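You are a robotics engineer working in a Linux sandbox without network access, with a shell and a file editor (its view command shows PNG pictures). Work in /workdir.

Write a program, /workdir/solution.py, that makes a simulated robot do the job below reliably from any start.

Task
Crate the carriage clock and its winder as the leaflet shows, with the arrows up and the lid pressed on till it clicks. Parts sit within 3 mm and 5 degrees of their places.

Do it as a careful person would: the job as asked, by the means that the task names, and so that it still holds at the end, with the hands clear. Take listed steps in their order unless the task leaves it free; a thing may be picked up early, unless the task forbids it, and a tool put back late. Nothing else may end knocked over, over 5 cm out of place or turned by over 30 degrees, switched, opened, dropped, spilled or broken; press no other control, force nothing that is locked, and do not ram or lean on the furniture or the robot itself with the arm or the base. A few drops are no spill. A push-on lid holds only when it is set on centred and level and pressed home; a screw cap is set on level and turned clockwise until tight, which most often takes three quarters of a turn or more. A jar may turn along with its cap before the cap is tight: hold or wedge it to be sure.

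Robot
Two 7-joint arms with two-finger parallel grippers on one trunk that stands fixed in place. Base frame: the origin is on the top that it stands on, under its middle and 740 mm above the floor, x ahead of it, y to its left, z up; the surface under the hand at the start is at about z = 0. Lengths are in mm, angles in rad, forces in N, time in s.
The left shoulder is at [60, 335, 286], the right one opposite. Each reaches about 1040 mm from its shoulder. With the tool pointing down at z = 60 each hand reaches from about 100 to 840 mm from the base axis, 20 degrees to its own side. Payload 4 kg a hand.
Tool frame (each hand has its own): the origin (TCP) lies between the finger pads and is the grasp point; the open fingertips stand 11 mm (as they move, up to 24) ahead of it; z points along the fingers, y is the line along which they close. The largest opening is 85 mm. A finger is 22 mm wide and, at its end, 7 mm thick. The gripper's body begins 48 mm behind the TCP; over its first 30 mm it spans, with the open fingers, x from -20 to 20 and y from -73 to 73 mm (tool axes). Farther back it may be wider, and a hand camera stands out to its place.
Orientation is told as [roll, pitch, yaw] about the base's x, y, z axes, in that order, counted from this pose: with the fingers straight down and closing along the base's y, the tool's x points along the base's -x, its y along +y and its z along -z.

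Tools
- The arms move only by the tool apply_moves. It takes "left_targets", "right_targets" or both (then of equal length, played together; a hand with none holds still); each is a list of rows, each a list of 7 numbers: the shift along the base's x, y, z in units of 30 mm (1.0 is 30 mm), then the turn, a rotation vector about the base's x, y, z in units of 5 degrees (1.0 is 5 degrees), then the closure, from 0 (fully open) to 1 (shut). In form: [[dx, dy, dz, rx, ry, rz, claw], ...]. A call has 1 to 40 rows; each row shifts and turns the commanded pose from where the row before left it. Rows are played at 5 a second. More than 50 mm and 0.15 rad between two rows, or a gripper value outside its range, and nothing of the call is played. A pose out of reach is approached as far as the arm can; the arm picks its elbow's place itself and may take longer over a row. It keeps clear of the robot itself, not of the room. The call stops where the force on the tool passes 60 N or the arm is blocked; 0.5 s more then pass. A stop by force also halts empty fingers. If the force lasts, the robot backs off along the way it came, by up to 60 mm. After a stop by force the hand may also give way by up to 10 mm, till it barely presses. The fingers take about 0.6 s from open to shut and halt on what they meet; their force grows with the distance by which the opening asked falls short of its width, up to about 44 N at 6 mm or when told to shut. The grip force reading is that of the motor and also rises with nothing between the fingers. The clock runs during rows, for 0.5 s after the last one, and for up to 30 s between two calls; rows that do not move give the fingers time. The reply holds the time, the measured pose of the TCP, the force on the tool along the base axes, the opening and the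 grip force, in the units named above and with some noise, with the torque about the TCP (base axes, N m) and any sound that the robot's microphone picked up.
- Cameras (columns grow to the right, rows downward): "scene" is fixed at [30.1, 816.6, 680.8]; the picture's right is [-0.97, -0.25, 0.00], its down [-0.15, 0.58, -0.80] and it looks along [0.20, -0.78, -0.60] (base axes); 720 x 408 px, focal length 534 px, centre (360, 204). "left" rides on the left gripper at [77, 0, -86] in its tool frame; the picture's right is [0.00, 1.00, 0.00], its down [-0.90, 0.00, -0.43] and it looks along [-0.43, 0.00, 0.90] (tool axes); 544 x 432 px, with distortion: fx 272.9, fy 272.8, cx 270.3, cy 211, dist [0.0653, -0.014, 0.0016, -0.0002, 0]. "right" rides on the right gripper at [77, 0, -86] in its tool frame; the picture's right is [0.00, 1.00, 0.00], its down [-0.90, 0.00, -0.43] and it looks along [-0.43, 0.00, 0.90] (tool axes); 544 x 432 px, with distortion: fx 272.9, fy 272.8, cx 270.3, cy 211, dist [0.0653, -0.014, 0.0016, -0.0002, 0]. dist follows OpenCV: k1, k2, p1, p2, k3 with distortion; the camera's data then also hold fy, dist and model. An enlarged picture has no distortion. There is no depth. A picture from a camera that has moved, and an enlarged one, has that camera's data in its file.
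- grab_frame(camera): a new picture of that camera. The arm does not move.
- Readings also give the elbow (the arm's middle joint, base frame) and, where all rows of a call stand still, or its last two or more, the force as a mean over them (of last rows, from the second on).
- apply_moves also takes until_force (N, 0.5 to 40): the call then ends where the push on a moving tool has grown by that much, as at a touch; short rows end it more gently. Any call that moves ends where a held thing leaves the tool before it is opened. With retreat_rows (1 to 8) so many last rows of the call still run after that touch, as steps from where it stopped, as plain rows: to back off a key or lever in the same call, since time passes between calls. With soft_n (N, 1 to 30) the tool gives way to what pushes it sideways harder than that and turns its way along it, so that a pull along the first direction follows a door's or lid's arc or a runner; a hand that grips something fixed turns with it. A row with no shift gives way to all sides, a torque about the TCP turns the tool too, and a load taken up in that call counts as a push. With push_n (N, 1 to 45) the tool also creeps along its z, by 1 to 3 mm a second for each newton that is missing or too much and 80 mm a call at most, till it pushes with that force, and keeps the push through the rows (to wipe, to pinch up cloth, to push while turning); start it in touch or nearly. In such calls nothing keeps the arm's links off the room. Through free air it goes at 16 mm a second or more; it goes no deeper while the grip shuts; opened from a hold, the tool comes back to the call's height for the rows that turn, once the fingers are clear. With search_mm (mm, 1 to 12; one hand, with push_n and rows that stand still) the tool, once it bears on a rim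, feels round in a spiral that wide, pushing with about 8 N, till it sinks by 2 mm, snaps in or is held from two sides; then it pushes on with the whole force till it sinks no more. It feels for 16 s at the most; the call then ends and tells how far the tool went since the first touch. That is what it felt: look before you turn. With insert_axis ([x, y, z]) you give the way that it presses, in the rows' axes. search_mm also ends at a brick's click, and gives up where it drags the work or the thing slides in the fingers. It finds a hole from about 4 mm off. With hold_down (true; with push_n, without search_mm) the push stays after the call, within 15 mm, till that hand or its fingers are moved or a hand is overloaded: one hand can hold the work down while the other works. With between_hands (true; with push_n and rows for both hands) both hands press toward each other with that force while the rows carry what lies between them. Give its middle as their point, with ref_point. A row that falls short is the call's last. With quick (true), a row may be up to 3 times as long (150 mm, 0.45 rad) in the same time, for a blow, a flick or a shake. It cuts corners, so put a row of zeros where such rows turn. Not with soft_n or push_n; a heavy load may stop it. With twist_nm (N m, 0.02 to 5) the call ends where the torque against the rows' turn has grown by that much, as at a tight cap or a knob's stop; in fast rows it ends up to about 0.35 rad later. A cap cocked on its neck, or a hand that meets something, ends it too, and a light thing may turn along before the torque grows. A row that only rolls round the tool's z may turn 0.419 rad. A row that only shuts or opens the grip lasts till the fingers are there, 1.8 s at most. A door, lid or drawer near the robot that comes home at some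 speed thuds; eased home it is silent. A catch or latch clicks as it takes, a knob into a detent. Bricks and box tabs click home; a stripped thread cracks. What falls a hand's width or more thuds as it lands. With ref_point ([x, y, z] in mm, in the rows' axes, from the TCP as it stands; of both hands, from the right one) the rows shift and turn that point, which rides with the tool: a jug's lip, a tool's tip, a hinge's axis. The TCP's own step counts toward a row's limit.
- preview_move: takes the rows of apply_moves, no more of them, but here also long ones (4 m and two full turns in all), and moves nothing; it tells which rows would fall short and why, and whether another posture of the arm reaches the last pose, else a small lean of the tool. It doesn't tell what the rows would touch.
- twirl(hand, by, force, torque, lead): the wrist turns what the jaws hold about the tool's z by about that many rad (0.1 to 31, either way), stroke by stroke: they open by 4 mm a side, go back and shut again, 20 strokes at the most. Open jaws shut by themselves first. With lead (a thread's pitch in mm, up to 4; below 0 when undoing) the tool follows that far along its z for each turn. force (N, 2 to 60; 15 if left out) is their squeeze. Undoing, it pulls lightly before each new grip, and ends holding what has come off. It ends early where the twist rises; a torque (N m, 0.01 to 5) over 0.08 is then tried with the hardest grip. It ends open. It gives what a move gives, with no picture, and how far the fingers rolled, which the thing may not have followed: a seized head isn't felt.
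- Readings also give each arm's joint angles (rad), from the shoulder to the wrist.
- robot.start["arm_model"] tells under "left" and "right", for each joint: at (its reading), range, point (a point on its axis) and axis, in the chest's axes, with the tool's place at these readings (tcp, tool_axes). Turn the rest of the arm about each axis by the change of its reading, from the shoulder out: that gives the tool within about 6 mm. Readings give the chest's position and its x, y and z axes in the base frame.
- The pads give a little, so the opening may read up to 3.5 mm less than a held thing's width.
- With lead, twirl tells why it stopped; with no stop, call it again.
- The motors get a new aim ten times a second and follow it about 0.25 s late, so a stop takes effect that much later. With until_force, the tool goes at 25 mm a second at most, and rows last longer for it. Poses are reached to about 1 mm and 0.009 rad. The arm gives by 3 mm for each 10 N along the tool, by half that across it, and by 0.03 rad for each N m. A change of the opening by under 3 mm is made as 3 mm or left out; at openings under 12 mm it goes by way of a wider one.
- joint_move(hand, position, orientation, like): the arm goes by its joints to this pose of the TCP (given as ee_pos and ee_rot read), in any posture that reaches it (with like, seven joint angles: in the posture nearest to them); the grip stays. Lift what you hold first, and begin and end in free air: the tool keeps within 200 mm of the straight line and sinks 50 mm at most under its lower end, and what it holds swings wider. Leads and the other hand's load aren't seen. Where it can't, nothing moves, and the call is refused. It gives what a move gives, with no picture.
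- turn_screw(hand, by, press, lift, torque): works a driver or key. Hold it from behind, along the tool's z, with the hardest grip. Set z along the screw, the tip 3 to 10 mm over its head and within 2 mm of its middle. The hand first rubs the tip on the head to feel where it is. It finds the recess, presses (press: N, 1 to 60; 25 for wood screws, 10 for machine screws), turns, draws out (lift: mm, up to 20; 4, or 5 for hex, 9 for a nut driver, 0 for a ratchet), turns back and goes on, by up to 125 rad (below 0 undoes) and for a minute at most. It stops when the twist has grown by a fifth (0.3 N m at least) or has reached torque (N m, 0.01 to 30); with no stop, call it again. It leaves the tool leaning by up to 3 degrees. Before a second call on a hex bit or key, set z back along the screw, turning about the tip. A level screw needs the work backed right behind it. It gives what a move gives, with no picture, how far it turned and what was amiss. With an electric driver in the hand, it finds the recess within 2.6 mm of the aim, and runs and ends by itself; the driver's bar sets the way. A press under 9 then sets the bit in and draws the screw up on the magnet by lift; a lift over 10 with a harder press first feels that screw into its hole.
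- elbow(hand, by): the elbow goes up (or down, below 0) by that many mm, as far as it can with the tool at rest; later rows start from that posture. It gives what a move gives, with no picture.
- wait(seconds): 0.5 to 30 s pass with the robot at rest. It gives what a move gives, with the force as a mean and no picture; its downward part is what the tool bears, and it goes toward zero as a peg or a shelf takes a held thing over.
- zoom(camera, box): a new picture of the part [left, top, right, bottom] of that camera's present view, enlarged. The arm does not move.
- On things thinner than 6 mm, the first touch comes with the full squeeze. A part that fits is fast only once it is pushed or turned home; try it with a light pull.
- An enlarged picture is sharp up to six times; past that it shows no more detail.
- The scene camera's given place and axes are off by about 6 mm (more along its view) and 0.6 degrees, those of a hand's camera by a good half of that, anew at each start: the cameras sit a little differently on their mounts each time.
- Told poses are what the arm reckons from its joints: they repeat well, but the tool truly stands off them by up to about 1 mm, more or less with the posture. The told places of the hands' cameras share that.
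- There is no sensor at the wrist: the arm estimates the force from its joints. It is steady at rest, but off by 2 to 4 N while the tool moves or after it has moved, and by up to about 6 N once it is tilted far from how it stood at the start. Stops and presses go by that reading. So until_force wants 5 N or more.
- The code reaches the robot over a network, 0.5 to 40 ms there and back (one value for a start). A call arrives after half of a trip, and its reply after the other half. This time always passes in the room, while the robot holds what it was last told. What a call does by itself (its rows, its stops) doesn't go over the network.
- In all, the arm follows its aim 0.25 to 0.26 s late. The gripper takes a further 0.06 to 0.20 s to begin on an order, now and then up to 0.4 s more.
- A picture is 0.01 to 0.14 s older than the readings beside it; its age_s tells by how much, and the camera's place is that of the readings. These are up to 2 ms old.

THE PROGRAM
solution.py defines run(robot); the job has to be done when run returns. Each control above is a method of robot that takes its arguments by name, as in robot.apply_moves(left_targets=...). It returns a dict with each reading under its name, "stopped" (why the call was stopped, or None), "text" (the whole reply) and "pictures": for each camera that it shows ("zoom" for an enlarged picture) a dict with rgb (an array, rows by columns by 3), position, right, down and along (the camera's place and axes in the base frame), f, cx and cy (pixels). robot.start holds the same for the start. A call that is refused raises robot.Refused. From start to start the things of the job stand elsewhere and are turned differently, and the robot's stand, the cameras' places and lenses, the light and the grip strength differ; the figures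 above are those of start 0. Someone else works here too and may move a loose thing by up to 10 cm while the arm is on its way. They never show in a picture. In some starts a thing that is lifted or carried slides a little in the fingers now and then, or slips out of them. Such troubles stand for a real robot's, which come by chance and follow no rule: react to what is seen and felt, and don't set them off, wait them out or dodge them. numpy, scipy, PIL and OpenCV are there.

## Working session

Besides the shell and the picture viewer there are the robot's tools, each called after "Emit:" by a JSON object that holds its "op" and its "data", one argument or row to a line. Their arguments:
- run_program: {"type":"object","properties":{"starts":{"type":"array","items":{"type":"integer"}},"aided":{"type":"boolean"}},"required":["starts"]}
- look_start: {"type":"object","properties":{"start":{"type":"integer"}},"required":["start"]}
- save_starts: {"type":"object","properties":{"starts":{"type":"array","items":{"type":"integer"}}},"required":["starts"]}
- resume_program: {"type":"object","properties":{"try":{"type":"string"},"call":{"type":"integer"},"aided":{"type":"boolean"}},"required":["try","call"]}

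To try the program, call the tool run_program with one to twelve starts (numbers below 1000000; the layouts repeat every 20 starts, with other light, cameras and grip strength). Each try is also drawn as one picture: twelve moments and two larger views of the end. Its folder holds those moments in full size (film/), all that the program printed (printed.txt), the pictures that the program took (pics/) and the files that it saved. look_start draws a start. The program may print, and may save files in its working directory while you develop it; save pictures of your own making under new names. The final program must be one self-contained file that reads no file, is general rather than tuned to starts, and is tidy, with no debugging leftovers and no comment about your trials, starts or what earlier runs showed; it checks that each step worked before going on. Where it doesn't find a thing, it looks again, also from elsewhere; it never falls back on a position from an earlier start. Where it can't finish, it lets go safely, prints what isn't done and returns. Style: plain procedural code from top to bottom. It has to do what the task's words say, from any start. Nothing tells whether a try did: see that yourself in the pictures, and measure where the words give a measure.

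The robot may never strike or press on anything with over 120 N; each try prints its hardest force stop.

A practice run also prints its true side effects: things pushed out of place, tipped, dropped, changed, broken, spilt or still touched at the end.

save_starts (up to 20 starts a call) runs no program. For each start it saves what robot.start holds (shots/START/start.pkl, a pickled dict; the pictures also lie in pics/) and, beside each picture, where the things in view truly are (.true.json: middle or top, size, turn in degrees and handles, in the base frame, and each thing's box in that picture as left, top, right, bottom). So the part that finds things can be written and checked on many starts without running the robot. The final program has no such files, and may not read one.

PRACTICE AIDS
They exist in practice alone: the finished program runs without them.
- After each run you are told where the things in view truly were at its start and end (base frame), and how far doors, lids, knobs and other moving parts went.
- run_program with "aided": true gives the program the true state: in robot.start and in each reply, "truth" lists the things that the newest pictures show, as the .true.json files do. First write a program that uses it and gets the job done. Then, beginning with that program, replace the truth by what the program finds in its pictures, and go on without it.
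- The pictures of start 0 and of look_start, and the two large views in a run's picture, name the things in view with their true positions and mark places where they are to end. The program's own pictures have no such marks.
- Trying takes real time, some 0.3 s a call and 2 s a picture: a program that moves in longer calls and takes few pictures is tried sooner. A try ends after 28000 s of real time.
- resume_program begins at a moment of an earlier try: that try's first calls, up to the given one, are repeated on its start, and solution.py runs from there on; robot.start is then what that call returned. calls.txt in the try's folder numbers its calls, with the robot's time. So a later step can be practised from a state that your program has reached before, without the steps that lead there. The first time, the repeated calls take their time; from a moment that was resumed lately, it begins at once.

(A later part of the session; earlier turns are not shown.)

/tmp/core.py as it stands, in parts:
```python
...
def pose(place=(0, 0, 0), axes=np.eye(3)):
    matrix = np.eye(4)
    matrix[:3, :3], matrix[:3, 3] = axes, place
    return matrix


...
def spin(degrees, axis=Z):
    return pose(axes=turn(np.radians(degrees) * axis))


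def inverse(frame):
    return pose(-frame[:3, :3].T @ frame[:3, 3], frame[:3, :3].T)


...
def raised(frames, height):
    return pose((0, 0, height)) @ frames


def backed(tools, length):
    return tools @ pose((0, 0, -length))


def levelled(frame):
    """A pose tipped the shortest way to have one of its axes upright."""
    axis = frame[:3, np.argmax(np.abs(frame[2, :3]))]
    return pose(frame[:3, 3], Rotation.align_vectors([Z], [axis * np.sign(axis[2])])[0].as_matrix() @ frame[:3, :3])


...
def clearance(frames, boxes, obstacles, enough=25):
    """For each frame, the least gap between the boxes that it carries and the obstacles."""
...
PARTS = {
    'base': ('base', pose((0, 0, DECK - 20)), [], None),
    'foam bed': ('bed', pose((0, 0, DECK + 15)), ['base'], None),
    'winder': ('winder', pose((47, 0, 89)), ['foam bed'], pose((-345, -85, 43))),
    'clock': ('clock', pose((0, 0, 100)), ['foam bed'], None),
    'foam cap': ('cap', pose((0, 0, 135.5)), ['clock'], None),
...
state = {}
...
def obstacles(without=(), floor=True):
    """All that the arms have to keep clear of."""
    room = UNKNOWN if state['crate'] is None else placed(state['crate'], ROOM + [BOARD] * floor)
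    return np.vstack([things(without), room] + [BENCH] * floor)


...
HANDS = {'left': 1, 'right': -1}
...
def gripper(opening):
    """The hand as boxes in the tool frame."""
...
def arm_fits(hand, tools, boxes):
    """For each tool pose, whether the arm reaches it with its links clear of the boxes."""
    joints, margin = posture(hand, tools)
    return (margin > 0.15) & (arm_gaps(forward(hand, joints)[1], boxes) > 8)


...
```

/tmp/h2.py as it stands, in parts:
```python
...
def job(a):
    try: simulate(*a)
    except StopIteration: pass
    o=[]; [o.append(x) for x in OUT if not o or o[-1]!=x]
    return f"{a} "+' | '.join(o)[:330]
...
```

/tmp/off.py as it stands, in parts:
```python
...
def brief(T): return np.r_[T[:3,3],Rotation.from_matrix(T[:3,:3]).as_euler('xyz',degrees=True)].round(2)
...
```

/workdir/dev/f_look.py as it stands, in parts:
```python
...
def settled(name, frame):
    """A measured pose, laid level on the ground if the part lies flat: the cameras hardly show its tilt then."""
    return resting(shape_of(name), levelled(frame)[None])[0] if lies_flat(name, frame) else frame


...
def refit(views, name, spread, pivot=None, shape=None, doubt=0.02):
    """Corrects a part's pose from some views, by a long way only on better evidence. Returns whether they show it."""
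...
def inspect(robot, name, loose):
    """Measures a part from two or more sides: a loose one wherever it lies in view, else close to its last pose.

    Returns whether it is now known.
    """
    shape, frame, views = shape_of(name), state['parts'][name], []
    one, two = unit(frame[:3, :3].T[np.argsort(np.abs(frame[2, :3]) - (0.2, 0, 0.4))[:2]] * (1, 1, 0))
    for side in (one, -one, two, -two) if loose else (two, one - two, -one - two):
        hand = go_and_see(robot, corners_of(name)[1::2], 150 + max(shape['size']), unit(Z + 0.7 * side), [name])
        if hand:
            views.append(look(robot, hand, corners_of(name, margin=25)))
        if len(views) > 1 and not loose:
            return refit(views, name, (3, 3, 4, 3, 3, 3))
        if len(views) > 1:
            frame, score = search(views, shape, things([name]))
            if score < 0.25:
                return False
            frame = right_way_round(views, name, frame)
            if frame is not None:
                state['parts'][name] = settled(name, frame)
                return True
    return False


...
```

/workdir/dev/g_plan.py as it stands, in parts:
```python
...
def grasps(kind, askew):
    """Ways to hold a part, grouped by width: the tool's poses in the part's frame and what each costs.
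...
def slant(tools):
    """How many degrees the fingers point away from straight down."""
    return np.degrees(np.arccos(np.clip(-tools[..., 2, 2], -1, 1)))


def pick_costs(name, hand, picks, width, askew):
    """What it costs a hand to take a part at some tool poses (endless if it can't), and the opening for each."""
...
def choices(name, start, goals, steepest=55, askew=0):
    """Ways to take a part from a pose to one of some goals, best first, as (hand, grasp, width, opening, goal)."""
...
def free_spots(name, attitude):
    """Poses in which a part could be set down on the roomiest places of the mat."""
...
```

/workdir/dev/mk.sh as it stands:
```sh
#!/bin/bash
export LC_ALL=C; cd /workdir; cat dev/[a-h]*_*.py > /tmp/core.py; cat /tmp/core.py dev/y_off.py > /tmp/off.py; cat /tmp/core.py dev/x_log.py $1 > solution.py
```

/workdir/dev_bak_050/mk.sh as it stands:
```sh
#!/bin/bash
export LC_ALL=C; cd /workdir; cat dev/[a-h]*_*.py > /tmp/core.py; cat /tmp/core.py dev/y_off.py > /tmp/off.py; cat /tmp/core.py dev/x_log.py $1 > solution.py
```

```bash
cd /workdir; cat dev/y_sim.py; cat dev/y_fake.py | head -80
```

```text
# kinematic dry run of the whole job: python dev/y_sim.py layouts [seed]
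exec(open('/tmp/off.py').read()); exec(open('/workdir/dev/y_fake.py').read())
S={k%20:v for k,v in pickle.load(open('/workdir/dev/survey.pkl','rb')).items()}
TN={'foam bed':'foam bed','clock':'carriage clock','foam cap':'foam cap','lid':'crate lid'}
OUT=[]; PROB=[]
see_part=lambda *a:True
see_site=lambda *a:state['crate']
see_load=lambda r,h:state[h]['load'] is not None
look=lambda *a,**k:None
def insert(robot,hand,place):
    shift_hand(robot,hand,raised(place,shape_of(state[hand]['load']).get('short',0))@inverse(state[hand]['grip'])); return True
def check(robot,hand,name,site,place): state['parts'][name]=place; return 'placed'
def squeeze(robot,hand,name):
    arm,frame=state[hand],state['parts'][name]; set_fingers(robot,hand,arm['width']); arm.update(load=name,grip=inverse(arm['at'])@frame)
def locate(robot,name,loose):
    shape,frame=shape_of(name),state['parts'][name]; n=0
    level=unit(frame[:3,:3].T[np.argsort(np.abs(frame[2,:3])-0.2*np.array([1,0,2]))[:2]]*(1,1,0))
    for side in (level[0],-level[0],level[1],-level[1]):
        n+=bool(go_and_see(robot,corners_of(name)[1::2],150+max(shape['size']),unit(Z+0.7*side),[name]))
        if n==2: break
    else: OUT.append('NOVIEW')
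    state['parts'][name]=resting(shape,frame[None])[0]
    return True
_route=route
def route(hand,end,world,margin):
    t=time.process_time(); r=_route(hand,end,world,margin); t=time.process_time()-t
    if r is None or t>.7: PROB.append((pickle.dumps({k:({a:b for a,b in x.items() if a!='lens'} if k in HANDS else x) for k,x in state.items()}),hand,end,world))
    if r is None and margin<10: OUT.append('X'+hand[0]+'L'*bool(state[hand]['load']))
    return r
_plan=plan
def plan(name):
    t=time.process_time(); f,final=_plan(name); t=time.process_time()-t
    if not f: OUT.append(name+':NONE')
    else:
        h,g,w,o,G=f[0]; sl=slant(state['parts'][name]@g),slant(G@g)
        if max(sl)>25 or not final: OUT.append(f'{name[-5:]}:{h[0]} n{len(f)} w{w} o{o:.0f} {sl[0]:.0f}/{sl[1]:.0f}'+('' if final else ' '+str(brief(inverse(state["crate"])@G)[[0,1,5]].round().astype(int).tolist()))+(f' {t:.0f}s' if t>3 else ''))
    return f,final
def simulate(n,seed):
    OUT.clear(); T=truths(n); R=Fake(n); begin(R); draw_back(R); rng=np.random.default_rng(seed*100+n); state['chance']=rng
    set_crate(pose((*T['crate base']['centre'][:2],34))@spin(-90))
    if 'crate leaflet' in T: state['leaflet']=placed(pose((*T['crate leaflet']['centre'][:2],0))@spin(-90)@pose((0,0,132.5))@spin(-27,X),[box((0,0,0),(430,12,300))])
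    for k,tn in TN.items():
        t=T[tn]; F=pose(t['centre'])@spin(t['yaw'])
        if t['tilt']>80: F=F@spin(180*(seed%2))@spin(-90 if n in(3,5) else 90,X)
        elif t['tilt'] and n in S:
            F=max((search([dict(v,rgb=v['rgb'].astype(np.float32))],shape_of(k),things([k])) for v in S[n][2:7]),key=lambda e:e[1])[0]
            if np.linalg.norm(F[:3,3]-t['centre'])>12: F=pose(t['centre'])@spin(t['yaw'])
        state['parts'][k]=F
    if seed>1:
        k=rng.choice(list(TN))
        for _ in range(50):
            F=resting(shape_of(k),(pose(np.r_[rng.uniform(-70,70,2),0])@state['parts'][k]@spin(0))[None])
            if clearance(F,placed(pose(),shape_of(k)['hull']),things([k]))[0]>8: state['parts'][k]=F[0]; OUT.append('moved '+k); break
    t0=time.process_time()
    for name in list(PARTS)[1:]:
        if not install(R,name): OUT.append(name+' FAILED'); break
    for h in HANDS:
        if not park(R,h): OUT.append('NOPARK')
    return f"{n}/{seed} t{R.t:.0f} cpu{time.process_time()-t0:.0f} "+' | '.join(OUT),list(PROB)
def job(a): PROB.clear(); return simulate(*a)
if __name__=='__main__':
    from multiprocessing import Pool
    allp=[]
    for line,p in Pool(2).imap(job,[(n,s) for n in eval(sys.argv[1]) for s in eval(sys.argv[2])]): print(line,flush=True); allp+=p
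    pickle.dump(allp,open('/tmp/probs.pkl','wb'))
# kinematic stand-in for the robot, for smoke tests
class Fake:
    class Refused(Exception): pass
    def __init__(s,n):
        s.start=pickle.load(open(f'/workdir/shots/{n}/start.pkl','rb')); T=[]
        for c in ('scene','left','right'): T+=json.load(open(f'/workdir/shots/{n}/pics/000_{c}.true.json'))['things']
        s.start['truth']=T; s.r={k:v for k,v in s.start.items()}; s.r.update(stopped=None,text=''); s.t=0; s.n=0
    def put(s,h,T):
        s.r[h+'_ee_pos']=T[:3,3].tolist(); s.r[h+'_ee_rot']=Rotation.from_matrix(T[:3,:3]@DOWN).as_euler('xyz').tolist(); s.r[h+'_joint angles']=posture(h,T[None])[0][0].tolist(); s.n+=1; s.r['t']=round(s.t,1); return dict(s.r)
    def joint_move(s,hand,position,like,orientation):
        s.t+=0.8+np.abs(np.array(like)-s.r[hand+'_joint angles']).max()/0.49
        return s.put(hand,pose(position,Rotation.from_euler('xyz',orientation).as_matrix()@DOWN))
    def apply_moves(s,**kw):
        h='left' if 'left_targets' in kw else 'right'; T=pose(s.r[h+'_ee_pos'],Rotation.from_euler('xyz',s.r[h+'_ee_rot']).as_matrix()@DOWN)
        for row in kw[h+'_targets']: T=pose(T[:3,3]+30*np.array(row[:3]),turn(np.radians(5*np.array(row[3:6])))@T[:3,:3]); s.t+=.2
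        s.t+=.5; s.r[h+'_opening']=85*(1-row[6]); return s.put(h,T)
    def zoom(s,camera,box): return dict(pictures=dict(zoom=s.start['pictures'][camera]))
```

```bash
cd /workdir; cat > /tmp/h3.py <<'EOF'
src=open('/tmp/h2.py').read().split("from multiprocessing")[0]
exec(src)
_p2=plan
def plan(name):
    r=_p2(name)
    if not r[0]:
        here=state['parts'][name]; print('here',brief(inverse(state['crate'])@here), 'crate',brief(state['crate']))
        for (width,tools,costs),hand in itertools.product(grasps('winder',0),HANDS):
            p=here@tools; k=slant(p)<47; p=p[k]; world=obstacles([name])
            print(hand,len(p),'fits',[int(arm_fits(hand,raised(backed(p,b),u),world).sum()) for b,u in((0,0),(55,0),(0,45))],'clear',int((clearance(p,gripper(width),world,2)>0).sum()),'cost',np.isfinite(pick_costs(name,hand,p,width,0)[0]).sum(), sorted(set(slant(p[np.isfinite(pick_costs(name,hand,p,width,0)[0])]).round())))
        spots=free_spots(name,pose(axes=levelled(here)[:3,:3]))
        goals=state['crate']@PARTS[name][1]@np.array([spin(y) for y in range(0,360,15)])
        print([len(choices(name,s,goals)) for s in spots])
        print([len(choices(name,here,s[None])) for s in spots])
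        raise StopIteration
    return r
for a in [(0,1),(2,0),(4,1),(6,1),(8,0),(11,0),(18,1)]: print(job(a))
EOF
python3 /tmp/h3.py 0 0 w
```

```text
here [-137.36    5.49   17.5    90.      0.     15.46] crate [285.  30.   0.   0.   0. -90.]
left 78 fits [8, 20, 20] clear 2 cost 0 []
right 78 fits [42, 54, 54] clear 2 cost 0 []
[2, 0, 0, 0, 0, 0, 0, 0, 12, 0, 0, 0, 0, 0, 0, 0, 0, 0, 8, 8, 0, 6, 0, 0]
[0, 0, 0, 0, 0, 0, 0, 0, 0, 0, 0, 0, 0, 0, 0, 0, 0, 0, 0, 0, 0, 0, 0, 0]
(0, 1) @[-137, 5, 15] | winder:NONE
here [-295.28  -73.09   17.5    90.      0.     33.09] crate [335.  80.   0.   0.   0. -90.]
left 78 fits [15, 15, 17] clear 6 cost 1 [np.float64(30.0)]
right 78 fits [12, 10, 10] clear 6 cost 0 []
[0, 0, 0, 0, 0, 10, 0, 0, 10, 0, 0, 0, 0, 0, 0, 15, 0, 0, 41, 0, 5, 17, 0, 0]
[0, 1, 0, 0, 0, 0, 1, 0, 0, 0, 0, 1, 1, 0, 0, 0, 1, 1, 0, 0, 0, 0, 1, 1]
(2, 0) @[-295, -73, 33] | winder:NONE
here [-253.55    1.45   17.5    90.      0.    148.64] crate [335.  80.   0.   0.   0. -90.]
left 78 fits [17, 32, 30] clear 0 cost 0 []
right 78 fits [20, 22, 22] clear 0 cost 0 []
[0, 0, 0, 0, 0, 3, 0, 0, 0, 0, 0, 0, 0, 8, 20, 0, 0, 0, 0, 12, 0, 0, 3, 19]
[0, 0, 0, 0, 0, 0, 0, 0, 0, 0, 0, 0, 0, 0, 0, 0, 0, 0, 0, 0, 0, 0, 0, 0]
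(4, 1) @[-254, 1, 149] | winder:NONE
here [-304.97  -29.08   17.5    90.      0.     19.89] crate [285. 130.   0.   0.   0. -90.]
left 78 fits [4, 7, 8] clear 4 cost 0 []
right 78 fits [0, 0, 0] clear 4 cost 0 []
[0, 0, 0, 0, 0, 0, 0, 0, 4, 10, 0, 0, 0, 0, 0, 0, 0, 0, 7, 0, 0, 6, 4, 0]
[0, 0, 0, 0, 0, 0, 0, 0, 0, 0, 0, 0, 0, 0, 0, 0, 0, 0, 0, 0, 0, 0, 0, 0]
(6, 1) @[-305, -29, 20] | winder:NONE
here [-299.94  -91.24   17.5    90.      0.    -76.12] crate [335.  80.   0.   0.   0. -90.]
left 78 fits [18, 27, 20] clear 2 cost 0 []
right 78 fits [34, 34, 34] clear 2 cost 0 []
[0, 0, 5, 0, 0, 0, 0, 0, 0, 0, 10, 22, 0, 0, 0, 0, 12, 0, 0, 5, 41, 18, 0, 0]
[0, 0, 0, 0, 0, 0, 0, 0, 0, 0, 0, 0, 0, 0, 0, 0, 0, 0, 0, 0, 0, 0, 0, 0]
(8, 0) @[-300, -91, -76] | winder:NONE
here [-280.15  -43.45   17.5    90.      0.     10.33] crate [335. 130.   0.   0.   0. -90.]
left 78 fits [11, 13, 15] clear 6 cost 0 []
right 78 fits [0, 0, 0] clear 6 cost 0 []
[0, 0, 0, 0, 0, 0, 18, 0, 11, 24, 0, 0, 0, 0, 0, 0, 0, 0, 30, 14, 0, 5, 18, 0]
[0, 0, 0, 0, 0, 0, 0, 0, 0, 0, 0, 0, 0, 0, 0, 0, 0, 0, 0, 0, 0, 0, 0, 0]
(11, 0) @[-280, -43, 10] | winder:NONE
here [-223.53  -52.82   17.5    90.      0.    -25.87] crate [335. 180.   0.   0.   0. -90.]
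left 78 fits [12, 19, 19] clear 9 cost 0 []
right 78 fits [0, 0, 0] clear 9 cost 0 []
[0, 0, 0, 0, 0, 0, 0, 20, 0, 14, 28, 0, 0, 0, 0, 0, 0, 0, 0, 30, 7, 7, 20, 20]
[0, 0, 0, 0, 0, 0, 0, 0, 0, 0, 0, 0, 0, 0, 0, 0, 0, 0, 0, 0, 0, 0, 0, 0]
(18, 1) @[-224, -53, -26] | winder:NONE
```

```bash
cd /workdir; python3 - <<'EOF'
import re
p='dev/f_look.py'; s=open(p).read()
old="""        if len(views) > 1 and not loose:
            return refit(views, name, (3, 3, 4, 3, 3, 3))
"""
new="""        if len(views) > 1 and not loose:
            seen = refit(views, name, (3, 3, 4, 3, 3, 3))
            state['parts'][name] = settled(name, state['parts'][name])
            return seen
"""
assert old in s; s=s.replace(old,new); open(p,'w').write(s)
EOF
bash dev/mk.sh /tmp/drop4.py; python3 -c "import ast;ast.parse(open('solution.py').read())"
```

```text
(no output)
```

Emit:
{"op": "run_program", "data": {
  "starts": [162,166,169,171,174,163,167,175]
}}

```text
start 162: the program ran to its end; ended at 295 s after 185 calls; force stops 0; side effects: none; picture: runs/051_start162/film.png
truly, at the start (base frame, mm): foam bed middle [346.0, 306.0, 29.0], turned 126.0 degrees; carriage clock middle [485.0, 382.0, 50.0], turned -100.0 degrees; clock winder middle [250.0, 425.0, 43.0], turned -90.0 degrees; foam cap middle [197.0, 155.0, 26.0], turned 99.0 degrees; corner post middle [435.0, 250.0, 78.0], turned -90.0 degrees; corner post middle [435.0, 315.0, 78.0], turned -90.0 degrees; corner post middle [435.0, 380.0, 78.0], turned -90.0 degrees; corner post middle [435.0, 445.0, 78.0], turned -90.0 degrees; long panel middle [450.0, -130.0, 61.0], turned -90.0 degrees; short panel middle [450.0, -275.0, 61.0], turned -90.0 degrees; long panel middle [395.0, -130.0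, 61.0], turned -90.0 degrees; short panel middle [395.0, -275.0, 61.0], turned -90.0 degrees; crate lid middle [239.0, -223.0, 31.0], turned -136.0 degrees; crate leaflet middle [615.0, 80.0, 133.0], turned -90.0 degrees; crate base middle [335.0, 80.0, 37.0], turned -90.0 degrees; crate job board middle [335.0, 80.0, 15.0], turned -90.0 degrees
truly, at the end (base frame, mm): foam bed middle [335.0, 80.0, 69.0], turned -90.0 degrees; carriage clock middle [485.0, 382.0, 50.0], turned -100.0 degrees; clock winder middle [335.0, 33.0, 89.0], turned -90.0 degrees; foam cap middle [197.0, 155.0, 26.0], turned 99.0 degrees; corner post middle [435.0, 250.0, 78.0], turned -90.0 degrees; corner post middle [435.0, 315.0, 78.0], turned -90.0 degrees; corner post middle [435.0, 380.0, 78.0], turned -90.0 degrees; corner post middle [435.0, 445.0, 78.0], turned -90.0 degrees; short panel middle [450.0, -275.0, 61.0], turned -90.0 degrees; short panel middle [395.0, -275.0, 61.0], turned -90.0 degrees; crate lid middle [239.0, -223.0, 31.0], turned -135.0 degrees; orange t-shirt middle [321.0, -521.0, 32.0], its own corners (two of the hem, then the upper outer ends) [[236.0, -535.0, 2.0], [313.0, -517.0, 1.0], [369.0, -619.0, 1.0], [264.0, -447.0, 1.0]], the middle of its top edge [411.0, -549.0, 2.0], 20% lying open; towel middle [322.0, 736.0, 21.0], its own corners [[286.0, 709.0, 3.0], [372.0, 631.0, 3.0], [351.0, 892.0, 5.0], [188.0, 737.0, 4.0]], 30% lying open
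The clock is crated and the lid is on.
bed:p ! winder:l winder:l winder:a winder:p t 295 pics 56 cpu 14

start 166: the program ran to its end; ended at 195 s after 117 calls; force stops 0; side effects: none; picture: runs/051_start166/film.png
truly, at the start (base frame, mm): foam bed middle [305.0, 332.0, 29.0], turned -88.0 degrees; carriage clock middle [255.0, 629.0, 20.0], turned -155.0 degrees; clock winder middle [200.0, 475.0, 43.0], turned -90.0 degrees; foam cap middle [109.0, 111.0, 20.0], turned 85.0 degrees; corner post middle [385.0, 300.0, 78.0], turned -90.0 degrees; corner post middle [385.0, 365.0, 78.0], turned -90.0 degrees; corner post middle [385.0, 430.0, 78.0], turned -90.0 degrees; corner post middle [385.0, 495.0, 78.0], turned -90.0 degrees; long panel middle [400.0, -80.0, 61.0], turned -90.0 degrees; short panel middle [400.0, -225.0, 61.0], turned -90.0 degrees; long panel middle [345.0, -80.0, 61.0], turned -90.0 degrees; short panel middle [345.0, -225.0, 61.0], turned -90.0 degrees; crate lid middle [141.0, -185.0, 31.0], turned -165.0 degrees; crate base middle [285.0, 130.0, 37.0], turned -90.0 degrees; crate leaflet middle [556.0, 144.0, 133.0], turned -91.0 degrees; crate job board middle [285.0, 130.0, 15.0], turned -90.0 degrees
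truly, at the end (base frame, mm): foam bed middle [285.0, 131.0, 69.0], turned -90.0 degrees; carriage clock middle [255.0, 629.0, 20.0], turned -155.0 degrees; clock winder middle [239.0, 419.0, 18.0], turned -66.0 degrees; foam cap middle [109.0, 111.0, 20.0], turned 85.0 degrees; corner post middle [385.0, 300.0, 78.0], turned -90.0 degrees; corner post middle [385.0, 365.0, 78.0], turned -90.0 degrees; corner post middle [385.0, 430.0, 78.0], turned -90.0 degrees; corner post middle [385.0, 495.0, 78.0], turned -90.0 degrees; long panel middle [400.0, -80.0, 61.0], turned -90.0 degrees; long panel middle [345.0, -80.0, 61.0], turned -90.0 degrees; short panel middle [345.0, -225.0, 61.0], turned -90.0 degrees; crate lid middle [141.0, -185.0, 31.0], turned -165.0 degrees; orange t-shirt middle [271.0, -470.0, 32.0], its own corners (two of the hem, then the upper outer ends) [[186.0, -485.0, 2.0], [263.0, -467.0, 1.0], [319.0, -569.0, 1.0], [214.0, -397.0, 1.0]], the middle of its top edge [361.0, -498.0, 2.0], 20% lying open; towel middle [272.0, 786.0, 21.0], its own corners [[236.0, 759.0, 3.0], [321.0, 681.0, 3.0], [300.0, 943.0, 5.0], [138.0, 787.0, 4.0]], 30% lying open
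The clock is crated and the lid is on.
bed:p ! winder:l winder:s winder:s winder:s winder:s winder:s winder:s winder:s winder:s winder:s GAVEUP-winder t 195 pics 43 cpu 17

start 169: the program ran to its end; ended at 182 s after 115 calls; force stops 0; side effects: none; picture: runs/051_start169/film.png
truly, at the start (base frame, mm): foam bed middle [269.0, 308.0, 29.0], turned -4.0 degrees; carriage clock middle [311.0, 415.0, 50.0], turned 90.0 degrees; clock winder middle [200.0, 475.0, 43.0], turned -90.0 degrees; foam cap middle [132.0, 84.0, 26.0], turned -104.0 degrees; corner post middle [385.0, 300.0, 78.0], turned -90.0 degrees; corner post middle [385.0, 365.0, 78.0], turned -90.0 degrees; corner post middle [385.0, 430.0, 78.0], turned -90.0 degrees; corner post middle [385.0, 495.0, 78.0], turned -90.0 degrees; long panel middle [400.0, -80.0, 61.0], turned -90.0 degrees; short panel middle [400.0, -225.0, 61.0], turned -90.0 degrees; long panel middle [345.0, -80.0, 61.0], turned -90.0 degrees; short panel middle [345.0, -225.0, 61.0], turned -90.0 degrees; crate lid middle [135.0, -178.0, 31.0], turned 20.0 degrees; crate base middle [285.0, 130.0, 37.0], turned -90.0 degrees; crate leaflet middle [562.0, 140.0, 133.0], turned -91.0 degrees; crate job board middle [285.0, 130.0, 15.0], turned -90.0 degrees
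truly, at the end (base frame, mm): foam bed middle [285.0, 131.0, 69.0], turned -90.0 degrees; carriage clock middle [311.0, 415.0, 50.0], turned 90.0 degrees; clock winder middle [225.0, 465.0, 17.0], turned -59.0 degrees; foam cap middle [132.0, 84.0, 26.0], turned -104.0 degrees; corner post middle [385.0, 300.0, 78.0], turned -90.0 degrees; corner post middle [385.0, 365.0, 78.0], turned -90.0 degrees; corner post middle [385.0, 430.0, 78.0], turned -90.0 degrees; corner post middle [385.0, 495.0, 78.0], turned -90.0 degrees; long panel middle [400.0, -80.0, 61.0], turned -90.0 degrees; short panel middle [400.0, -225.0, 61.0], turned -90.0 degrees; long panel middle [345.0, -80.0, 61.0], turned -90.0 degrees; short panel middle [345.0, -225.0, 61.0], turned -90.0 degrees; crate lid middle [135.0, -178.0, 31.0], turned 20.0 degrees; orange t-shirt middle [271.0, -470.0, 32.0], its own corners (two of the hem, then the upper outer ends) [[186.0, -485.0, 2.0], [263.0, -467.0, 1.0], [319.0, -569.0, 1.0], [214.0, -397.0, 1.0]], the middle of its top edge [361.0, -498.0, 2.0], 20% lying open; towel middle [272.0, 786.0, 21.0], its own corners [[236.0, 759.0, 3.0], [321.0, 681.0, 3.0], [300.0, 943.0, 5.0], [138.0, 787.0, 4.0]], 30% lying open
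The clock is crated and the lid is on.
bed:p ! winder:l winder:s winder:s winder:s winder:s winder:s winder:s winder:s winder:s winder:s GAVEUP-winder t 182 pics 43 cpu 17

start 171: the program ran to its end; ended at 323 s after 202 calls; force stops 0; side effects: none; picture: runs/051_start171/film.png
truly, at the start (base frame, mm): foam bed middle [474.0, 111.0, 29.0], turned -93.0 degrees; carriage clock middle [372.0, 599.0, 44.0], turned -110.0 degrees; clock winder middle [250.0, 475.0, 43.0], turned -90.0 degrees; foam cap middle [172.0, 246.0, 24.0], turned 14.0 degrees; corner post middle [435.0, 300.0, 78.0], turned -90.0 degrees; corner post middle [435.0, 365.0, 78.0], turned -90.0 degrees; corner post middle [435.0, 430.0, 78.0], turned -90.0 degrees; corner post middle [435.0, 495.0, 78.0], turned -90.0 degrees; long panel middle [450.0, -80.0, 61.0], turned -90.0 degrees; short panel middle [450.0, -225.0, 61.0], turned -90.0 degrees; long panel middle [395.0, -80.0, 61.0], turned -90.0 degrees; short panel middle [395.0, -225.0, 61.0], turned -90.0 degrees; crate lid middle [245.0, -223.0, 31.0], turned 141.0 degrees; crate leaflet middle [615.0, 130.0, 133.0], turned -90.0 degrees; crate base middle [335.0, 130.0, 37.0], turned -90.0 degrees; crate job board middle [335.0, 130.0, 15.0], turned -90.0 degrees
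truly, at the end (base frame, mm): foam bed middle [334.0, 129.0, 69.0], turned -90.0 degrees; carriage clock middle [372.0, 599.0, 44.0], turned -110.0 degrees; clock winder middle [334.0, 83.0, 89.0], turned -90.0 degrees; foam cap middle [172.0, 246.0, 24.0], turned 14.0 degrees; corner post middle [435.0, 300.0, 78.0], turned -90.0 degrees; corner post middle [435.0, 365.0, 78.0], turned -90.0 degrees; corner post middle [435.0, 430.0, 78.0], turned -90.0 degrees; corner post middle [435.0, 495.0, 78.0], turned -90.0 degrees; short panel middle [450.0, -225.0, 61.0], turned -90.0 degrees; long panel middle [395.0, -80.0, 61.0], turned -90.0 degrees; crate lid middle [245.0, -223.0, 31.0], turned 141.0 degrees; orange t-shirt middle [321.0, -471.0, 32.0], its own corners (two of the hem, then the upper outer ends) [[236.0, -485.0, 2.0], [313.0, -467.0, 1.0], [369.0, -569.0, 1.0], [264.0, -397.0, 1.0]], the middle of its top edge [411.0, -499.0, 2.0], 20% lying open; towel middle [322.0, 786.0, 21.0], its own corners [[286.0, 759.0, 3.0], [372.0, 681.0, 3.0], [351.0, 942.0, 5.0], [188.0, 787.0, 4.0]], 30% lying open
The clock is crated and the lid is on.
bed:p ! winder:l winder:l winder:a winder:p t 322 pics 59 cpu 20

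start 174: the program ran to its end; ended at 268 s after 184 calls; force stops 0; side effects: none; picture: runs/051_start174/film.png
truly, at the start (base frame, mm): foam bed middle [327.0, 207.0, 29.0], turned 0.0 degrees; carriage clock middle [548.0, 304.0, 20.0], turned 77.0 degrees; clock winder middle [250.0, 325.0, 43.0], turned -90.0 degrees; foam cap middle [190.0, 130.0, 26.0], turned -70.0 degrees; corner post middle [435.0, 150.0, 78.0], turned -90.0 degrees; corner post middle [435.0, 215.0, 78.0], turned -90.0 degrees; corner post middle [435.0, 280.0, 78.0], turned -90.0 degrees; corner post middle [435.0, 345.0, 78.0], turned -90.0 degrees; long panel middle [450.0, -230.0, 61.0], turned -90.0 degrees; short panel middle [450.0, -375.0, 61.0], turned -90.0 degrees; long panel middle [395.0, -230.0, 61.0], turned -90.0 degrees; short panel middle [395.0, -375.0, 61.0], turned -90.0 degrees; crate lid middle [231.0, -350.0, 31.0], turned -16.0 degrees; crate leaflet middle [608.0, 33.0, 133.0], turned -91.0 degrees; crate base middle [335.0, -20.0, 37.0], turned -90.0 degrees; crate job board middle [335.0, -20.0, 15.0], turned -90.0 degrees
truly, at the end (base frame, mm): foam bed middle [335.0, -19.0, 69.0], turned -90.0 degrees; carriage clock middle [548.0, 304.0, 20.0], turned 77.0 degrees; clock winder middle [334.0, -66.0, 89.0], turned -90.0 degrees; foam cap middle [190.0, 130.0, 26.0], turned -70.0 degrees; corner post middle [435.0, 150.0, 78.0], turned -90.0 degrees; corner post middle [435.0, 215.0, 78.0], turned -90.0 degrees; corner post middle [435.0, 280.0, 78.0], turned -90.0 degrees; corner post middle [435.0, 345.0, 78.0], turned -90.0 degrees; long panel middle [450.0, -230.0, 61.0], turned -90.0 degrees; short panel middle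 [450.0, -375.0, 61.0], turned -90.0 degrees; long panel middle [395.0, -230.0, 61.0], turned -90.0 degrees; short panel middle [395.0, -375.0, 61.0], turned -90.0 degrees; crate lid middle [231.0, -350.0, 31.0], turned -16.0 degrees; orange t-shirt middle [321.0, -620.0, 32.0], its own corners (two of the hem, then the upper outer ends) [[236.0, -635.0, 2.0], [313.0, -617.0, 1.0], [369.0, -719.0, 1.0], [264.0, -547.0, 1.0]], the middle of its top edge [411.0, -648.0, 2.0], 20% lying open
The clock is crated and the lid is on.
bed:p ! winder:l winder:l winder:a winder:p t 268 pics 57 cpu 14

start 163: the program ran to its end; ended at 363 s after 235 calls; force stops 0; side effects: none; picture: runs/051_start163/film.png
truly, at the start (base frame, mm): foam bed middle [340.0, 240.0, 29.0], turned -90.0 degrees; carriage clock middle [551.0, 387.0, 20.0], turned -100.0 degrees; clock winder middle [250.0, 375.0, 43.0], turned -90.0 degrees; foam cap middle [164.0, 136.0, 22.0], turned -169.0 degrees; corner post middle [435.0, 200.0, 78.0], turned -90.0 degrees; corner post middle [435.0, 265.0, 78.0], turned -90.0 degrees; corner post middle [435.0, 330.0, 78.0], turned -90.0 degrees; corner post middle [435.0, 395.0, 78.0], turned -90.0 degrees; long panel middle [450.0, -180.0, 61.0], turned -90.0 degrees; short panel middle [450.0, -325.0, 61.0], turned -90.0 degrees; long panel middle [395.0, -180.0, 61.0], turned -90.0 degrees; short panel middle [395.0, -325.0, 61.0], turned -90.0 degrees; crate lid middle [278.0, -278.0, 31.0], turned 165.0 degrees; crate leaflet middle [616.0, -52.0, 133.0], turned -90.0 degrees; crate base middle [335.0, 30.0, 37.0], turned -90.0 degrees; crate job board middle [335.0, 30.0, 15.0], turned -90.0 degrees
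truly, at the end (base frame, mm): foam bed middle [335.0, 30.0, 69.0], turned -90.0 degrees; carriage clock middle [551.0, 387.0, 20.0], turned -100.0 degrees; clock winder middle [336.0, -17.0, 89.0], turned 89.0 degrees; foam cap middle [163.0, 137.0, 22.0], turned -169.0 degrees; corner post middle [435.0, 200.0, 78.0], turned -90.0 degrees; corner post middle [435.0, 265.0, 78.0], turned -90.0 degrees; corner post middle [435.0, 330.0, 78.0], turned -90.0 degrees; corner post middle [435.0, 395.0, 78.0], turned -90.0 degrees; long panel middle [450.0, -180.0, 61.0], turned -90.0 degrees; short panel middle [450.0, -325.0, 61.0], turned -90.0 degrees; long panel middle [395.0, -180.0, 61.0], turned -90.0 degrees; short panel middle [395.0, -325.0, 61.0], turned -90.0 degrees; crate lid middle [278.0, -278.0, 31.0], turned 165.0 degrees; orange t-shirt middle [321.0, -570.0, 32.0], its own corners (two of the hem, then the upper outer ends) [[236.0, -585.0, 2.0], [313.0, -567.0, 1.0], [369.0, -669.0, 1.0], [264.0, -497.0, 1.0]], the middle of its top edge [411.0, -598.0, 2.0], 20% lying open; towel middle [322.0, 686.0, 21.0], its own corners [[286.0, 659.0, 3.0], [371.0, 581.0, 3.0], [350.0, 843.0, 5.0], [188.0, 687.0, 4.0]], 30% lying open
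The clock is crated and the lid is on.
bed:p ! winder:l winder:l winder:l winder:l winder:a winder:p t 364 pics 70 cpu 15

start 167: the program ran to its end; ended at 314 s after 204 calls; force stops 0; side effects: none; picture: runs/051_start167/film.png
truly, at the start (base frame, mm): foam bed middle [369.0, 201.0, 29.0], turned -77.0 degrees; carriage clock middle [311.0, 323.0, 50.0], turned -17.0 degrees; clock winder middle [250.0, 325.0, 43.0], turned -90.0 degrees; foam cap middle [172.0, 28.0, 23.0], turned -90.0 degrees; corner post middle [435.0, 150.0, 78.0], turned -90.0 degrees; corner post middle [435.0, 215.0, 78.0], turned -90.0 degrees; corner post middle [435.0, 280.0, 78.0], turned -90.0 degrees; corner post middle [435.0, 345.0, 78.0], turned -90.0 degrees; long panel middle [450.0, -230.0, 61.0], turned -90.0 degrees; short panel middle [450.0, -375.0, 61.0], turned -90.0 degrees; long panel middle [395.0, -230.0, 61.0], turned -90.0 degrees; short panel middle [395.0, -375.0, 61.0], turned -90.0 degrees; crate lid middle [239.0, -342.0, 31.0], turned 115.0 degrees; crate leaflet middle [611.0, -15.0, 133.0], turned -90.0 degrees; crate base middle [335.0, -20.0, 37.0], turned -90.0 degrees; crate job board middle [335.0, -20.0, 15.0], turned -90.0 degrees
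truly, at the end (base frame, mm): foam bed middle [335.0, -19.0, 69.0], turned -90.0 degrees; carriage clock middle [311.0, 323.0, 50.0], turned -17.0 degrees; clock winder middle [336.0, -66.0, 89.0], turned 90.0 degrees; foam cap middle [172.0, 28.0, 23.0], turned -90.0 degrees; corner post middle [435.0, 150.0, 78.0], turned -90.0 degrees; corner post middle [435.0, 215.0, 78.0], turned -90.0 degrees; corner post middle [435.0, 280.0, 78.0], turned -90.0 degrees; corner post middle [435.0, 345.0, 78.0], turned -90.0 degrees; long panel middle [450.0, -230.0, 61.0], turned -90.0 degrees; short panel middle [450.0, -375.0, 61.0], turned -90.0 degrees; long panel middle [395.0, -230.0, 61.0], turned -90.0 degrees; short panel middle [395.0, -375.0, 61.0], turned -90.0 degrees; crate lid middle [239.0, -342.0, 31.0], turned 115.0 degrees; orange t-shirt middle [321.0, -621.0, 32.0], its own corners (two of the hem, then the upper outer ends) [[236.0, -635.0, 2.0], [313.0, -617.0, 1.0], [369.0, -719.0, 1.0], [264.0, -547.0, 1.0]], the middle of its top edge [411.0, -649.0, 2.0], 20% lying open; towel middle [322.0, 636.0, 21.0], its own corners [[286.0, 609.0, 3.0], [372.0, 531.0, 3.0], [351.0, 792.0, 5.0], [188.0, 637.0, 4.0]], 30% lying open
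The clock is crated and the lid is on.
bed:p ! winder:l winder:l winder:l winder:a winder:p t 314 pics 66 cpu 16

start 175: the program ran to its end; ended at 445 s after 258 calls; force stops 0; side effects: none; picture: runs/051_start175/film.png
truly, at the start (base frame, mm): foam bed middle [340.0, -110.0, 29.0], turned -90.0 degrees; carriage clock middle [305.0, 4.0, 50.0], turned 21.0 degrees; clock winder middle [250.0, 25.0, 43.0], turned -90.0 degrees; foam cap middle [142.0, -122.0, 19.0], turned 175.0 degrees; corner post middle [435.0, -150.0, 78.0], turned -90.0 degrees; corner post middle [435.0, -85.0, 78.0], turned -90.0 degrees; corner post middle [435.0, -20.0, 78.0], turned -90.0 degrees; corner post middle [435.0, 45.0, 78.0], turned -90.0 degrees; long panel middle [450.0, -530.0, 61.0], turned -90.0 degrees; short panel middle [450.0, -675.0, 61.0], turned -90.0 degrees; long panel middle [395.0, -530.0, 61.0], turned -90.0 degrees; short panel middle [395.0, -675.0, 61.0], turned -90.0 degrees; crate lid middle [195.0, -577.0, 31.0], turned 75.0 degrees; orange t-shirt middle [321.0, -921.0, 32.0], its own corners (two of the hem, then the upper outer ends) [[236.0, -935.0, 2.0], [313.0, -917.0, 1.0], [369.0, -1019.0, 1.0], [264.0, -847.0, 1.0]], the middle of its top edge [411.0, -949.0, 2.0], 20% lying open; crate leaflet middle [606.0, -300.0, 133.0], turned -89.0 degrees; crate base middle [335.0, -320.0, 37.0], turned -90.0 degrees
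truly, at the end (base frame, mm): foam bed middle [336.0, -300.0, 73.0], turned -90.0 degrees; carriage clock middle [305.0, 4.0, 50.0], turned 21.0 degrees; clock winder middle [333.0, -391.0, 63.0], turned -2.0 degrees; foam cap middle [141.0, -123.0, 19.0], turned 175.0 degrees; corner post middle [435.0, -150.0, 78.0], turned -90.0 degrees; corner post middle [435.0, -85.0, 78.0], turned -90.0 degrees; corner post middle [435.0, -20.0, 78.0], turned -90.0 degrees; corner post middle [435.0, 45.0, 78.0], turned -90.0 degrees; long panel middle [450.0, -530.0, 61.0], turned -90.0 degrees; short panel middle [450.0, -675.0, 61.0], turned -90.0 degrees; long panel middle [395.0, -530.0, 61.0], turned -90.0 degrees; short panel middle [395.0, -675.0, 61.0], turned -90.0 degrees; crate lid middle [195.0, -577.0, 31.0], turned 75.0 degrees; towel middle [322.0, 336.0, 21.0], its own corners [[286.0, 309.0, 3.0], [372.0, 231.0, 3.0], [351.0, 492.0, 5.0], [188.0, 337.0, 4.0]], 30% lying open; crate base middle [335.0, -320.0, 37.0], turned -90.0 degrees; crate job board middle [335.0, -320.0, 15.0], turned -90.0 degrees
The clock is crated and the lid is on.
bed:p ! winder:l winder:l winder:l GAVEUP-winder t 445 pics 88 cpu 34
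```

```bash
cd /workdir; dev/lg 051_start175 DROP 110
```

```text
[76 116] DROP winder [-113.09 -34.83 110.51 -19.86 -0.22 48.29]
[80 120] move_part winder ==> lost 
[84 125] refit #17 inspect v[26, 27] UNSEEN sup [0.15, 0.25, 0.37, 0.26] n 200 d [0 0.] [-114 -35.6 52.9 -19.8 -0.2 48.3] 
[84 125] inspect -> False 
[88 132] search (24, 7, 50) v[28, 29] 0.57 [-132.81 -20.41 18.48 89.62 -6.42 -128.09] 
[88 132] inspect -> True 
[88 132] plan winder n 10 final False left w 24 o 32.0 slant 0/0 goal [-160 0 17.5 90 0 -38.12] 
[94 149] refit #23 see_part v[30] sup [0.71, 0.93, 0.96] n 68 d [1 4.2] [-132.3 -21.2 17.8 89.8 -4.1 -127.2] 
[100 154] refit #26 see_part v[31] sup [0.72, 0.72, 0.96] n 68 d [0.5 4.4] [-132.2 -21.1 18 89.4 -4.4 -127.4] 
[102 159] apply l [-145.4 -12 37.4] F [0.5, 0.1, 2.0] o 31.5 {'until_force': 5} STOP ["stopped in row 8 (left hand): the force on the tool changed by as much as was asked; the commanded pose
[105 162] refit #30 see_load v[32] sup [0.58, 0.71, 0.79, 0.86] n 80 d [2.3 6.4] [-132.8 -19.7 62.7 87.3 -5.6 -125.8] 
[105 162] pick -> True 
[107 167] refit #32 see_load v[33] sup [0.68, 0.77, 0.75, 0.8] n 80 d [3.3 2.7] [-158.4 0.7 55.6 92.3 -0.4 -39.4] 
[109 168] refit #37 see_load v[34] sup [0.73, 0.77, 0.85, 0.79] n 80 d [3.5 3.9] [-158.5 1 55.8 94 -1 -38.9] 
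[115 175] lower to 23.5 F [0.4 0.2 2.5] o 23.9 part [-160.6 -0.4 23.2 90 0.2 -38.2] 
[116 177] apply l [-169.1 -15.2 40.2] F [0.1, 0.3, 3.8] o 23.9 {'until_force': 8} STOP ["stopped in row 6 (left hand): the force on the tool changed by as much as was asked; the commanded po
[116 177] lower to 15.5 F [0.1 0.3 3.8] o 23.9 part [-160.5 -0.3 23 90.2 0.2 -38.2] 
[118 179] move_part winder ==> lost 1.2s
[122 191] refit #40 inspect v[35, 36] sup [0.43, 0.83, 0.83, 0.84] n 174 d [3.4 5.9] [-163.3 -2.1 17.3 89.6 -5.7 -38.1] 
[122 191] inspect -> True 
[122 191] plan winder n 16 final True right w 24 o 46.0 slant 30/60 goal [47 0 89 0 0 -90.] 
[129 202] fit #43 see_site v[37, 38, 39] sup 1.00 n 291 d [0.61 0.22] [-0.3 -0.51 0.14 -0 -0.02 -0.22] 
[132 210] refit #44 see_part v[40] sup [0.98] n 87 d [0.3 0.6] [-163.5 -2 17.4 90 -0.1 -38.7] 
[138 216] refit #45 see_part v[41] sup [0.96] n 87 d [0.2 0.2] [-163.6 -2 17.3 90 -0 -38.9] 
[143 224] refit #49 see_load v[42] sup [0.72, 0.71, 0.74, 0.79] n 87 d [5.9 11.4] [-162.5 1.8 56.8 78.7 0.3 -39.3] 
[143 224] pick -> True 
[146 232] refit #50 see_load v[43] sup [0.88, 0.89, 0.85] n 81 d [0.8 1.3] [47.3 -0.4 126.7 0.4 1 -90.2] 
[152 240] lower to 103.2 F [1.4 -0.3 4.3] o 23.9 part [46.8 -0.8 104.4 -0.2 -0 -90.1] 
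[153 240] refit #53 see_load v[44] sup [0.97] n 58 d [0.5 0.2] [47.2 -0.8 104.8 -0.1 0.1 -90.1] 
[154 243] lower to 97.2 F [0.6 -0.7 11.2] o 23.9 part [46.8 -0.8 98.8 -0.4 0.1 -90.1] 
[155 243] refit #54 see_load v[45] sup [0.96] n 49 d [0.5 0.3] [47.3 -0.9 99 -0.3 0.3 -90.] 
[156 244] lower to 89.2 F [0.4 -1.6 1.1] o 23.9 part [47.3 -0.6 85.3 0 0.3 -90.] 
[156 244] slides_in -> True 
[159 246] refit #55 see_part v[46] UNSEEN sup [0.5, 0.41, 0.56, 0.49] n 74 d [0 0.] [46.7 -0.7 89.2 0 -0 -90.2] 
[163 255] refit #59 inspect v[47, 48] UNSEEN sup [0.23, 0.29, 0.32, 0.39] n 165 d [0 0.] [46.7 -0.7 89.2 0 -0 -90.2] 
[163 255] inspect -> False 
[163 255] move_part winder ==> lost 
[167 264] refit #63 inspect v[49, 50] UNSEEN sup [0.19, 0.31, 0.42, 0.35] n 165 d [0 0.] [46.7 -0.7 89.2 0 -0 -90.2] 
[167 264] inspect -> False 
[171 276] search (24, 7, 50) v[51, 52] 0.00 [-320.04 -335.04 0 0 0 89.95] 
[171 276] inspect -> False 
[174 280] search (24, 7, 50) v[53] 0.00 [163.48 -612.85 18.8 121.03 -1.17 12.77] 
[176 282] search (24, 7, 50) v[54] 0.08 [-312.16 -21.69 25.93 73.01 -5.1 -166.1] 
[178 284] search (24, 7, 50) v[55] 0.30 [-71.33 -652.41 27.4 0.06 8.29 91.3] 
[182 299] search (24, 7, 50) v[56] 0.31 [-167.59 -977.72 16.99 120.2 6.79 -31.88] 
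[186 306] search (24, 7, 50) v[57] 0.00 [-320.04 -335.04 0 0 0 89.95] 
[188 308] search (24, 7, 50) v[58] -0.03 [549.58 -7.64 14.65 123.11 0.69 51.79] 
[191 314] search (24, 7, 50) v[59] 0.00 [-320.04 -335.04 0 0 0 89.95] 
[193 316] search (24, 7, 50) v[60] 0.07 [-337.6 -72.23 42.36 110.95 0.84 -24.41] 
[197 325] search (24, 7, 50) v[61] 0.31 [588.23 -61.24 26.18 -3.01 8.71 168.89] 
[199 330] search (24, 7, 50) v[62] 0.32 [550.72 -56.99 25.88 8.88 -4.12 114.18] 
[201 333] search (24, 7, 50) v[63] 0.54 [553.62 -49.47 26.67 -0.03 9.76 -75.16] 
[206 351] search (24, 7, 50) v[64, 65] -0.00 [534.5 -77.12 26.22 -5.54 -1.11 -76.55] 1.1s
[206 351] inspect -> False 1.2s
[208 356] search (24, 7, 50) v[66] 0.00 [-320.04 -335.04 0 0 0 89.95] 
[210 358] search (24, 7, 50) v[67] 0.01 [-296.47 -46.66 40.86 -0.46 -8.57 -142.75] 
[212 360] search (24, 7, 50) v[68] 0.00 [-320.04 -335.04 0 0 0 89.95] 
[214 363] search (24, 7, 50) v[69] 0.24 [89.58 29.15 66.62 106.03 8.87 -19.26] 
[216 366] search (24, 7, 50) v[70] 0.00 [-320.04 -335.04 0 0 0 89.95] 
[218 368] search (24, 7, 50) v[71] -0.01 [592.93 -62.8 9.51 100.52 0.17 -126.12] 
[221 374] search (24, 7, 50) v[72] 0.00 [-320.04 -335.04 0 0 0 89.95] 
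[223 376] search (24, 7, 50) v[73] 0.04 [-338.41 -81.45 56.15 9.24 9.06 -3.35] 
[225 381] search (24, 7, 50) v[74] 0.29 [559.22 -27.06 12.07 108.52 2.39 -90.91] 
[227 384] search (24, 7, 50) v[75] 0.47 [527.84 -20.32 26.35 4.93 -5.94 -103.32] 
[232 397] search (24, 7, 50) v[76, 77] 0.00 [541.66 -58.86 15.23 111.18 -5.09 -0.22] 1.4s
[232 397] inspect -> False 1.5s
[234 402] search (24, 7, 50) v[78] 0.00 [-320.04 -335.04 0 0 0 89.95] 
[236 404] search (24, 7, 50) v[79] 0.04 [92.1 -6.32 79.87 -7.63 2.72 94.52] 
[238 406] search (24, 7, 50) v[80] 0.00 [-320.04 -335.04 0 0 0 89.95] 
[240 409] search (24, 7, 50) v[81] 0.35 [79.25 -31.17 67.28 110.72 -8.62 -16.94] 
[242 412] search (24, 7, 50) v[82] 0.00 [-320.04 -335.04 0 0 0 89.95] 
[244 414] search (24, 7, 50) v[83] 0.30 [566.81 -2.82 28.17 15.73 6.14 -136.] 
[247 422] search (24, 7, 50) v[84] 0.00 [-320.04 -335.04 0 0 0 89.95] 
[249 424] search (24, 7, 50) v[85] -0.03 [-335.94 -81.49 55.35 9.29 5.99 -4.06] 
[251 428] search (24, 7, 50) v[86] 0.19 [559.69 -26.39 26.2 -6.16 5.33 170.75] 
[254 435] search (24, 7, 50) v[87] 0.00 [-320.04 -335.04 0 0 0 89.95] 
[256 437] search (24, 7, 50) v[88] 0.07 [-333.06 -74.1 37.18 95.61 5.45 -61.95] 
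```

```bash
cd /workdir; dev/vs 051_start175 3 f50 f53 f54 46 47 48; dev/lg 051_start175 "^.146 " 16 1
```

```text
[146 232] refit #50 see_load v[43] sup [0.88, 0.89, 0.85] n 81 d [0.8 1.3] [47.3 -0.4 126.7 0.4 1 -90.2] 
[147 234] apply r [68.8 -0.9 143.7] F [0.9, -0.2, 1.1] o 23.9 
[148 235] apply r [69.5 -0.6 144.7] F [1.4, 1.0, 1.8] o 23.9 
[149 236] apply r [69.4 -0.5 143.3] F [1.7, 0.0, 1.3] o 23.9 
[150 237] apply r [69.2 -0.3 144.] F [0.5, 0.1, 0.9] o 23.9 
[151 238] apply r [68.9 -0.7 143.7] F [0.3, -2.4, 0.5] o 23.9 
[152 240] apply r [69.4 -0.8 135.2] F [1.4, -0.3, 4.3] o 23.9 {'until_force': 8} 
[152 240] lower to 103.2 F [1.4 -0.3 4.3] o 23.9 part [46.8 -0.8 104.4 -0.2 -0 -90.1] 
[153 240] refit #53 see_load v[44] sup [0.97] n 58 d [0.5 0.2] [47.2 -0.8 104.8 -0.1 0.1 -90.1] 
[154 243] apply r [69.2 -0.9 129.1] F [0.6, -0.7, 11.2] o 23.9 {'until_force': 8} 
[154 243] lower to 97.2 F [0.6 -0.7 11.2] o 23.9 part [46.8 -0.8 98.8 -0.4 0.1 -90.1] 
[155 243] refit #54 see_load v[45] sup [0.96] n 49 d [0.5 0.3] [47.3 -0.9 99 -0.3 0.3 -90.] 
[156 244] apply r [69 -0.6 115.5] F [0.4, -1.6, 1.1] o 23.9 {'until_force': 14} 
[156 244] lower to 89.2 F [0.4 -1.6 1.1] o 23.9 part [47.3 -0.6 85.3 0 0.3 -90.] 
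[156 244] slides_in -> True 
[157 245] apply r [69 -0.6 115.6] F [0.4, -1.7, 1.4] o 31.5 
```

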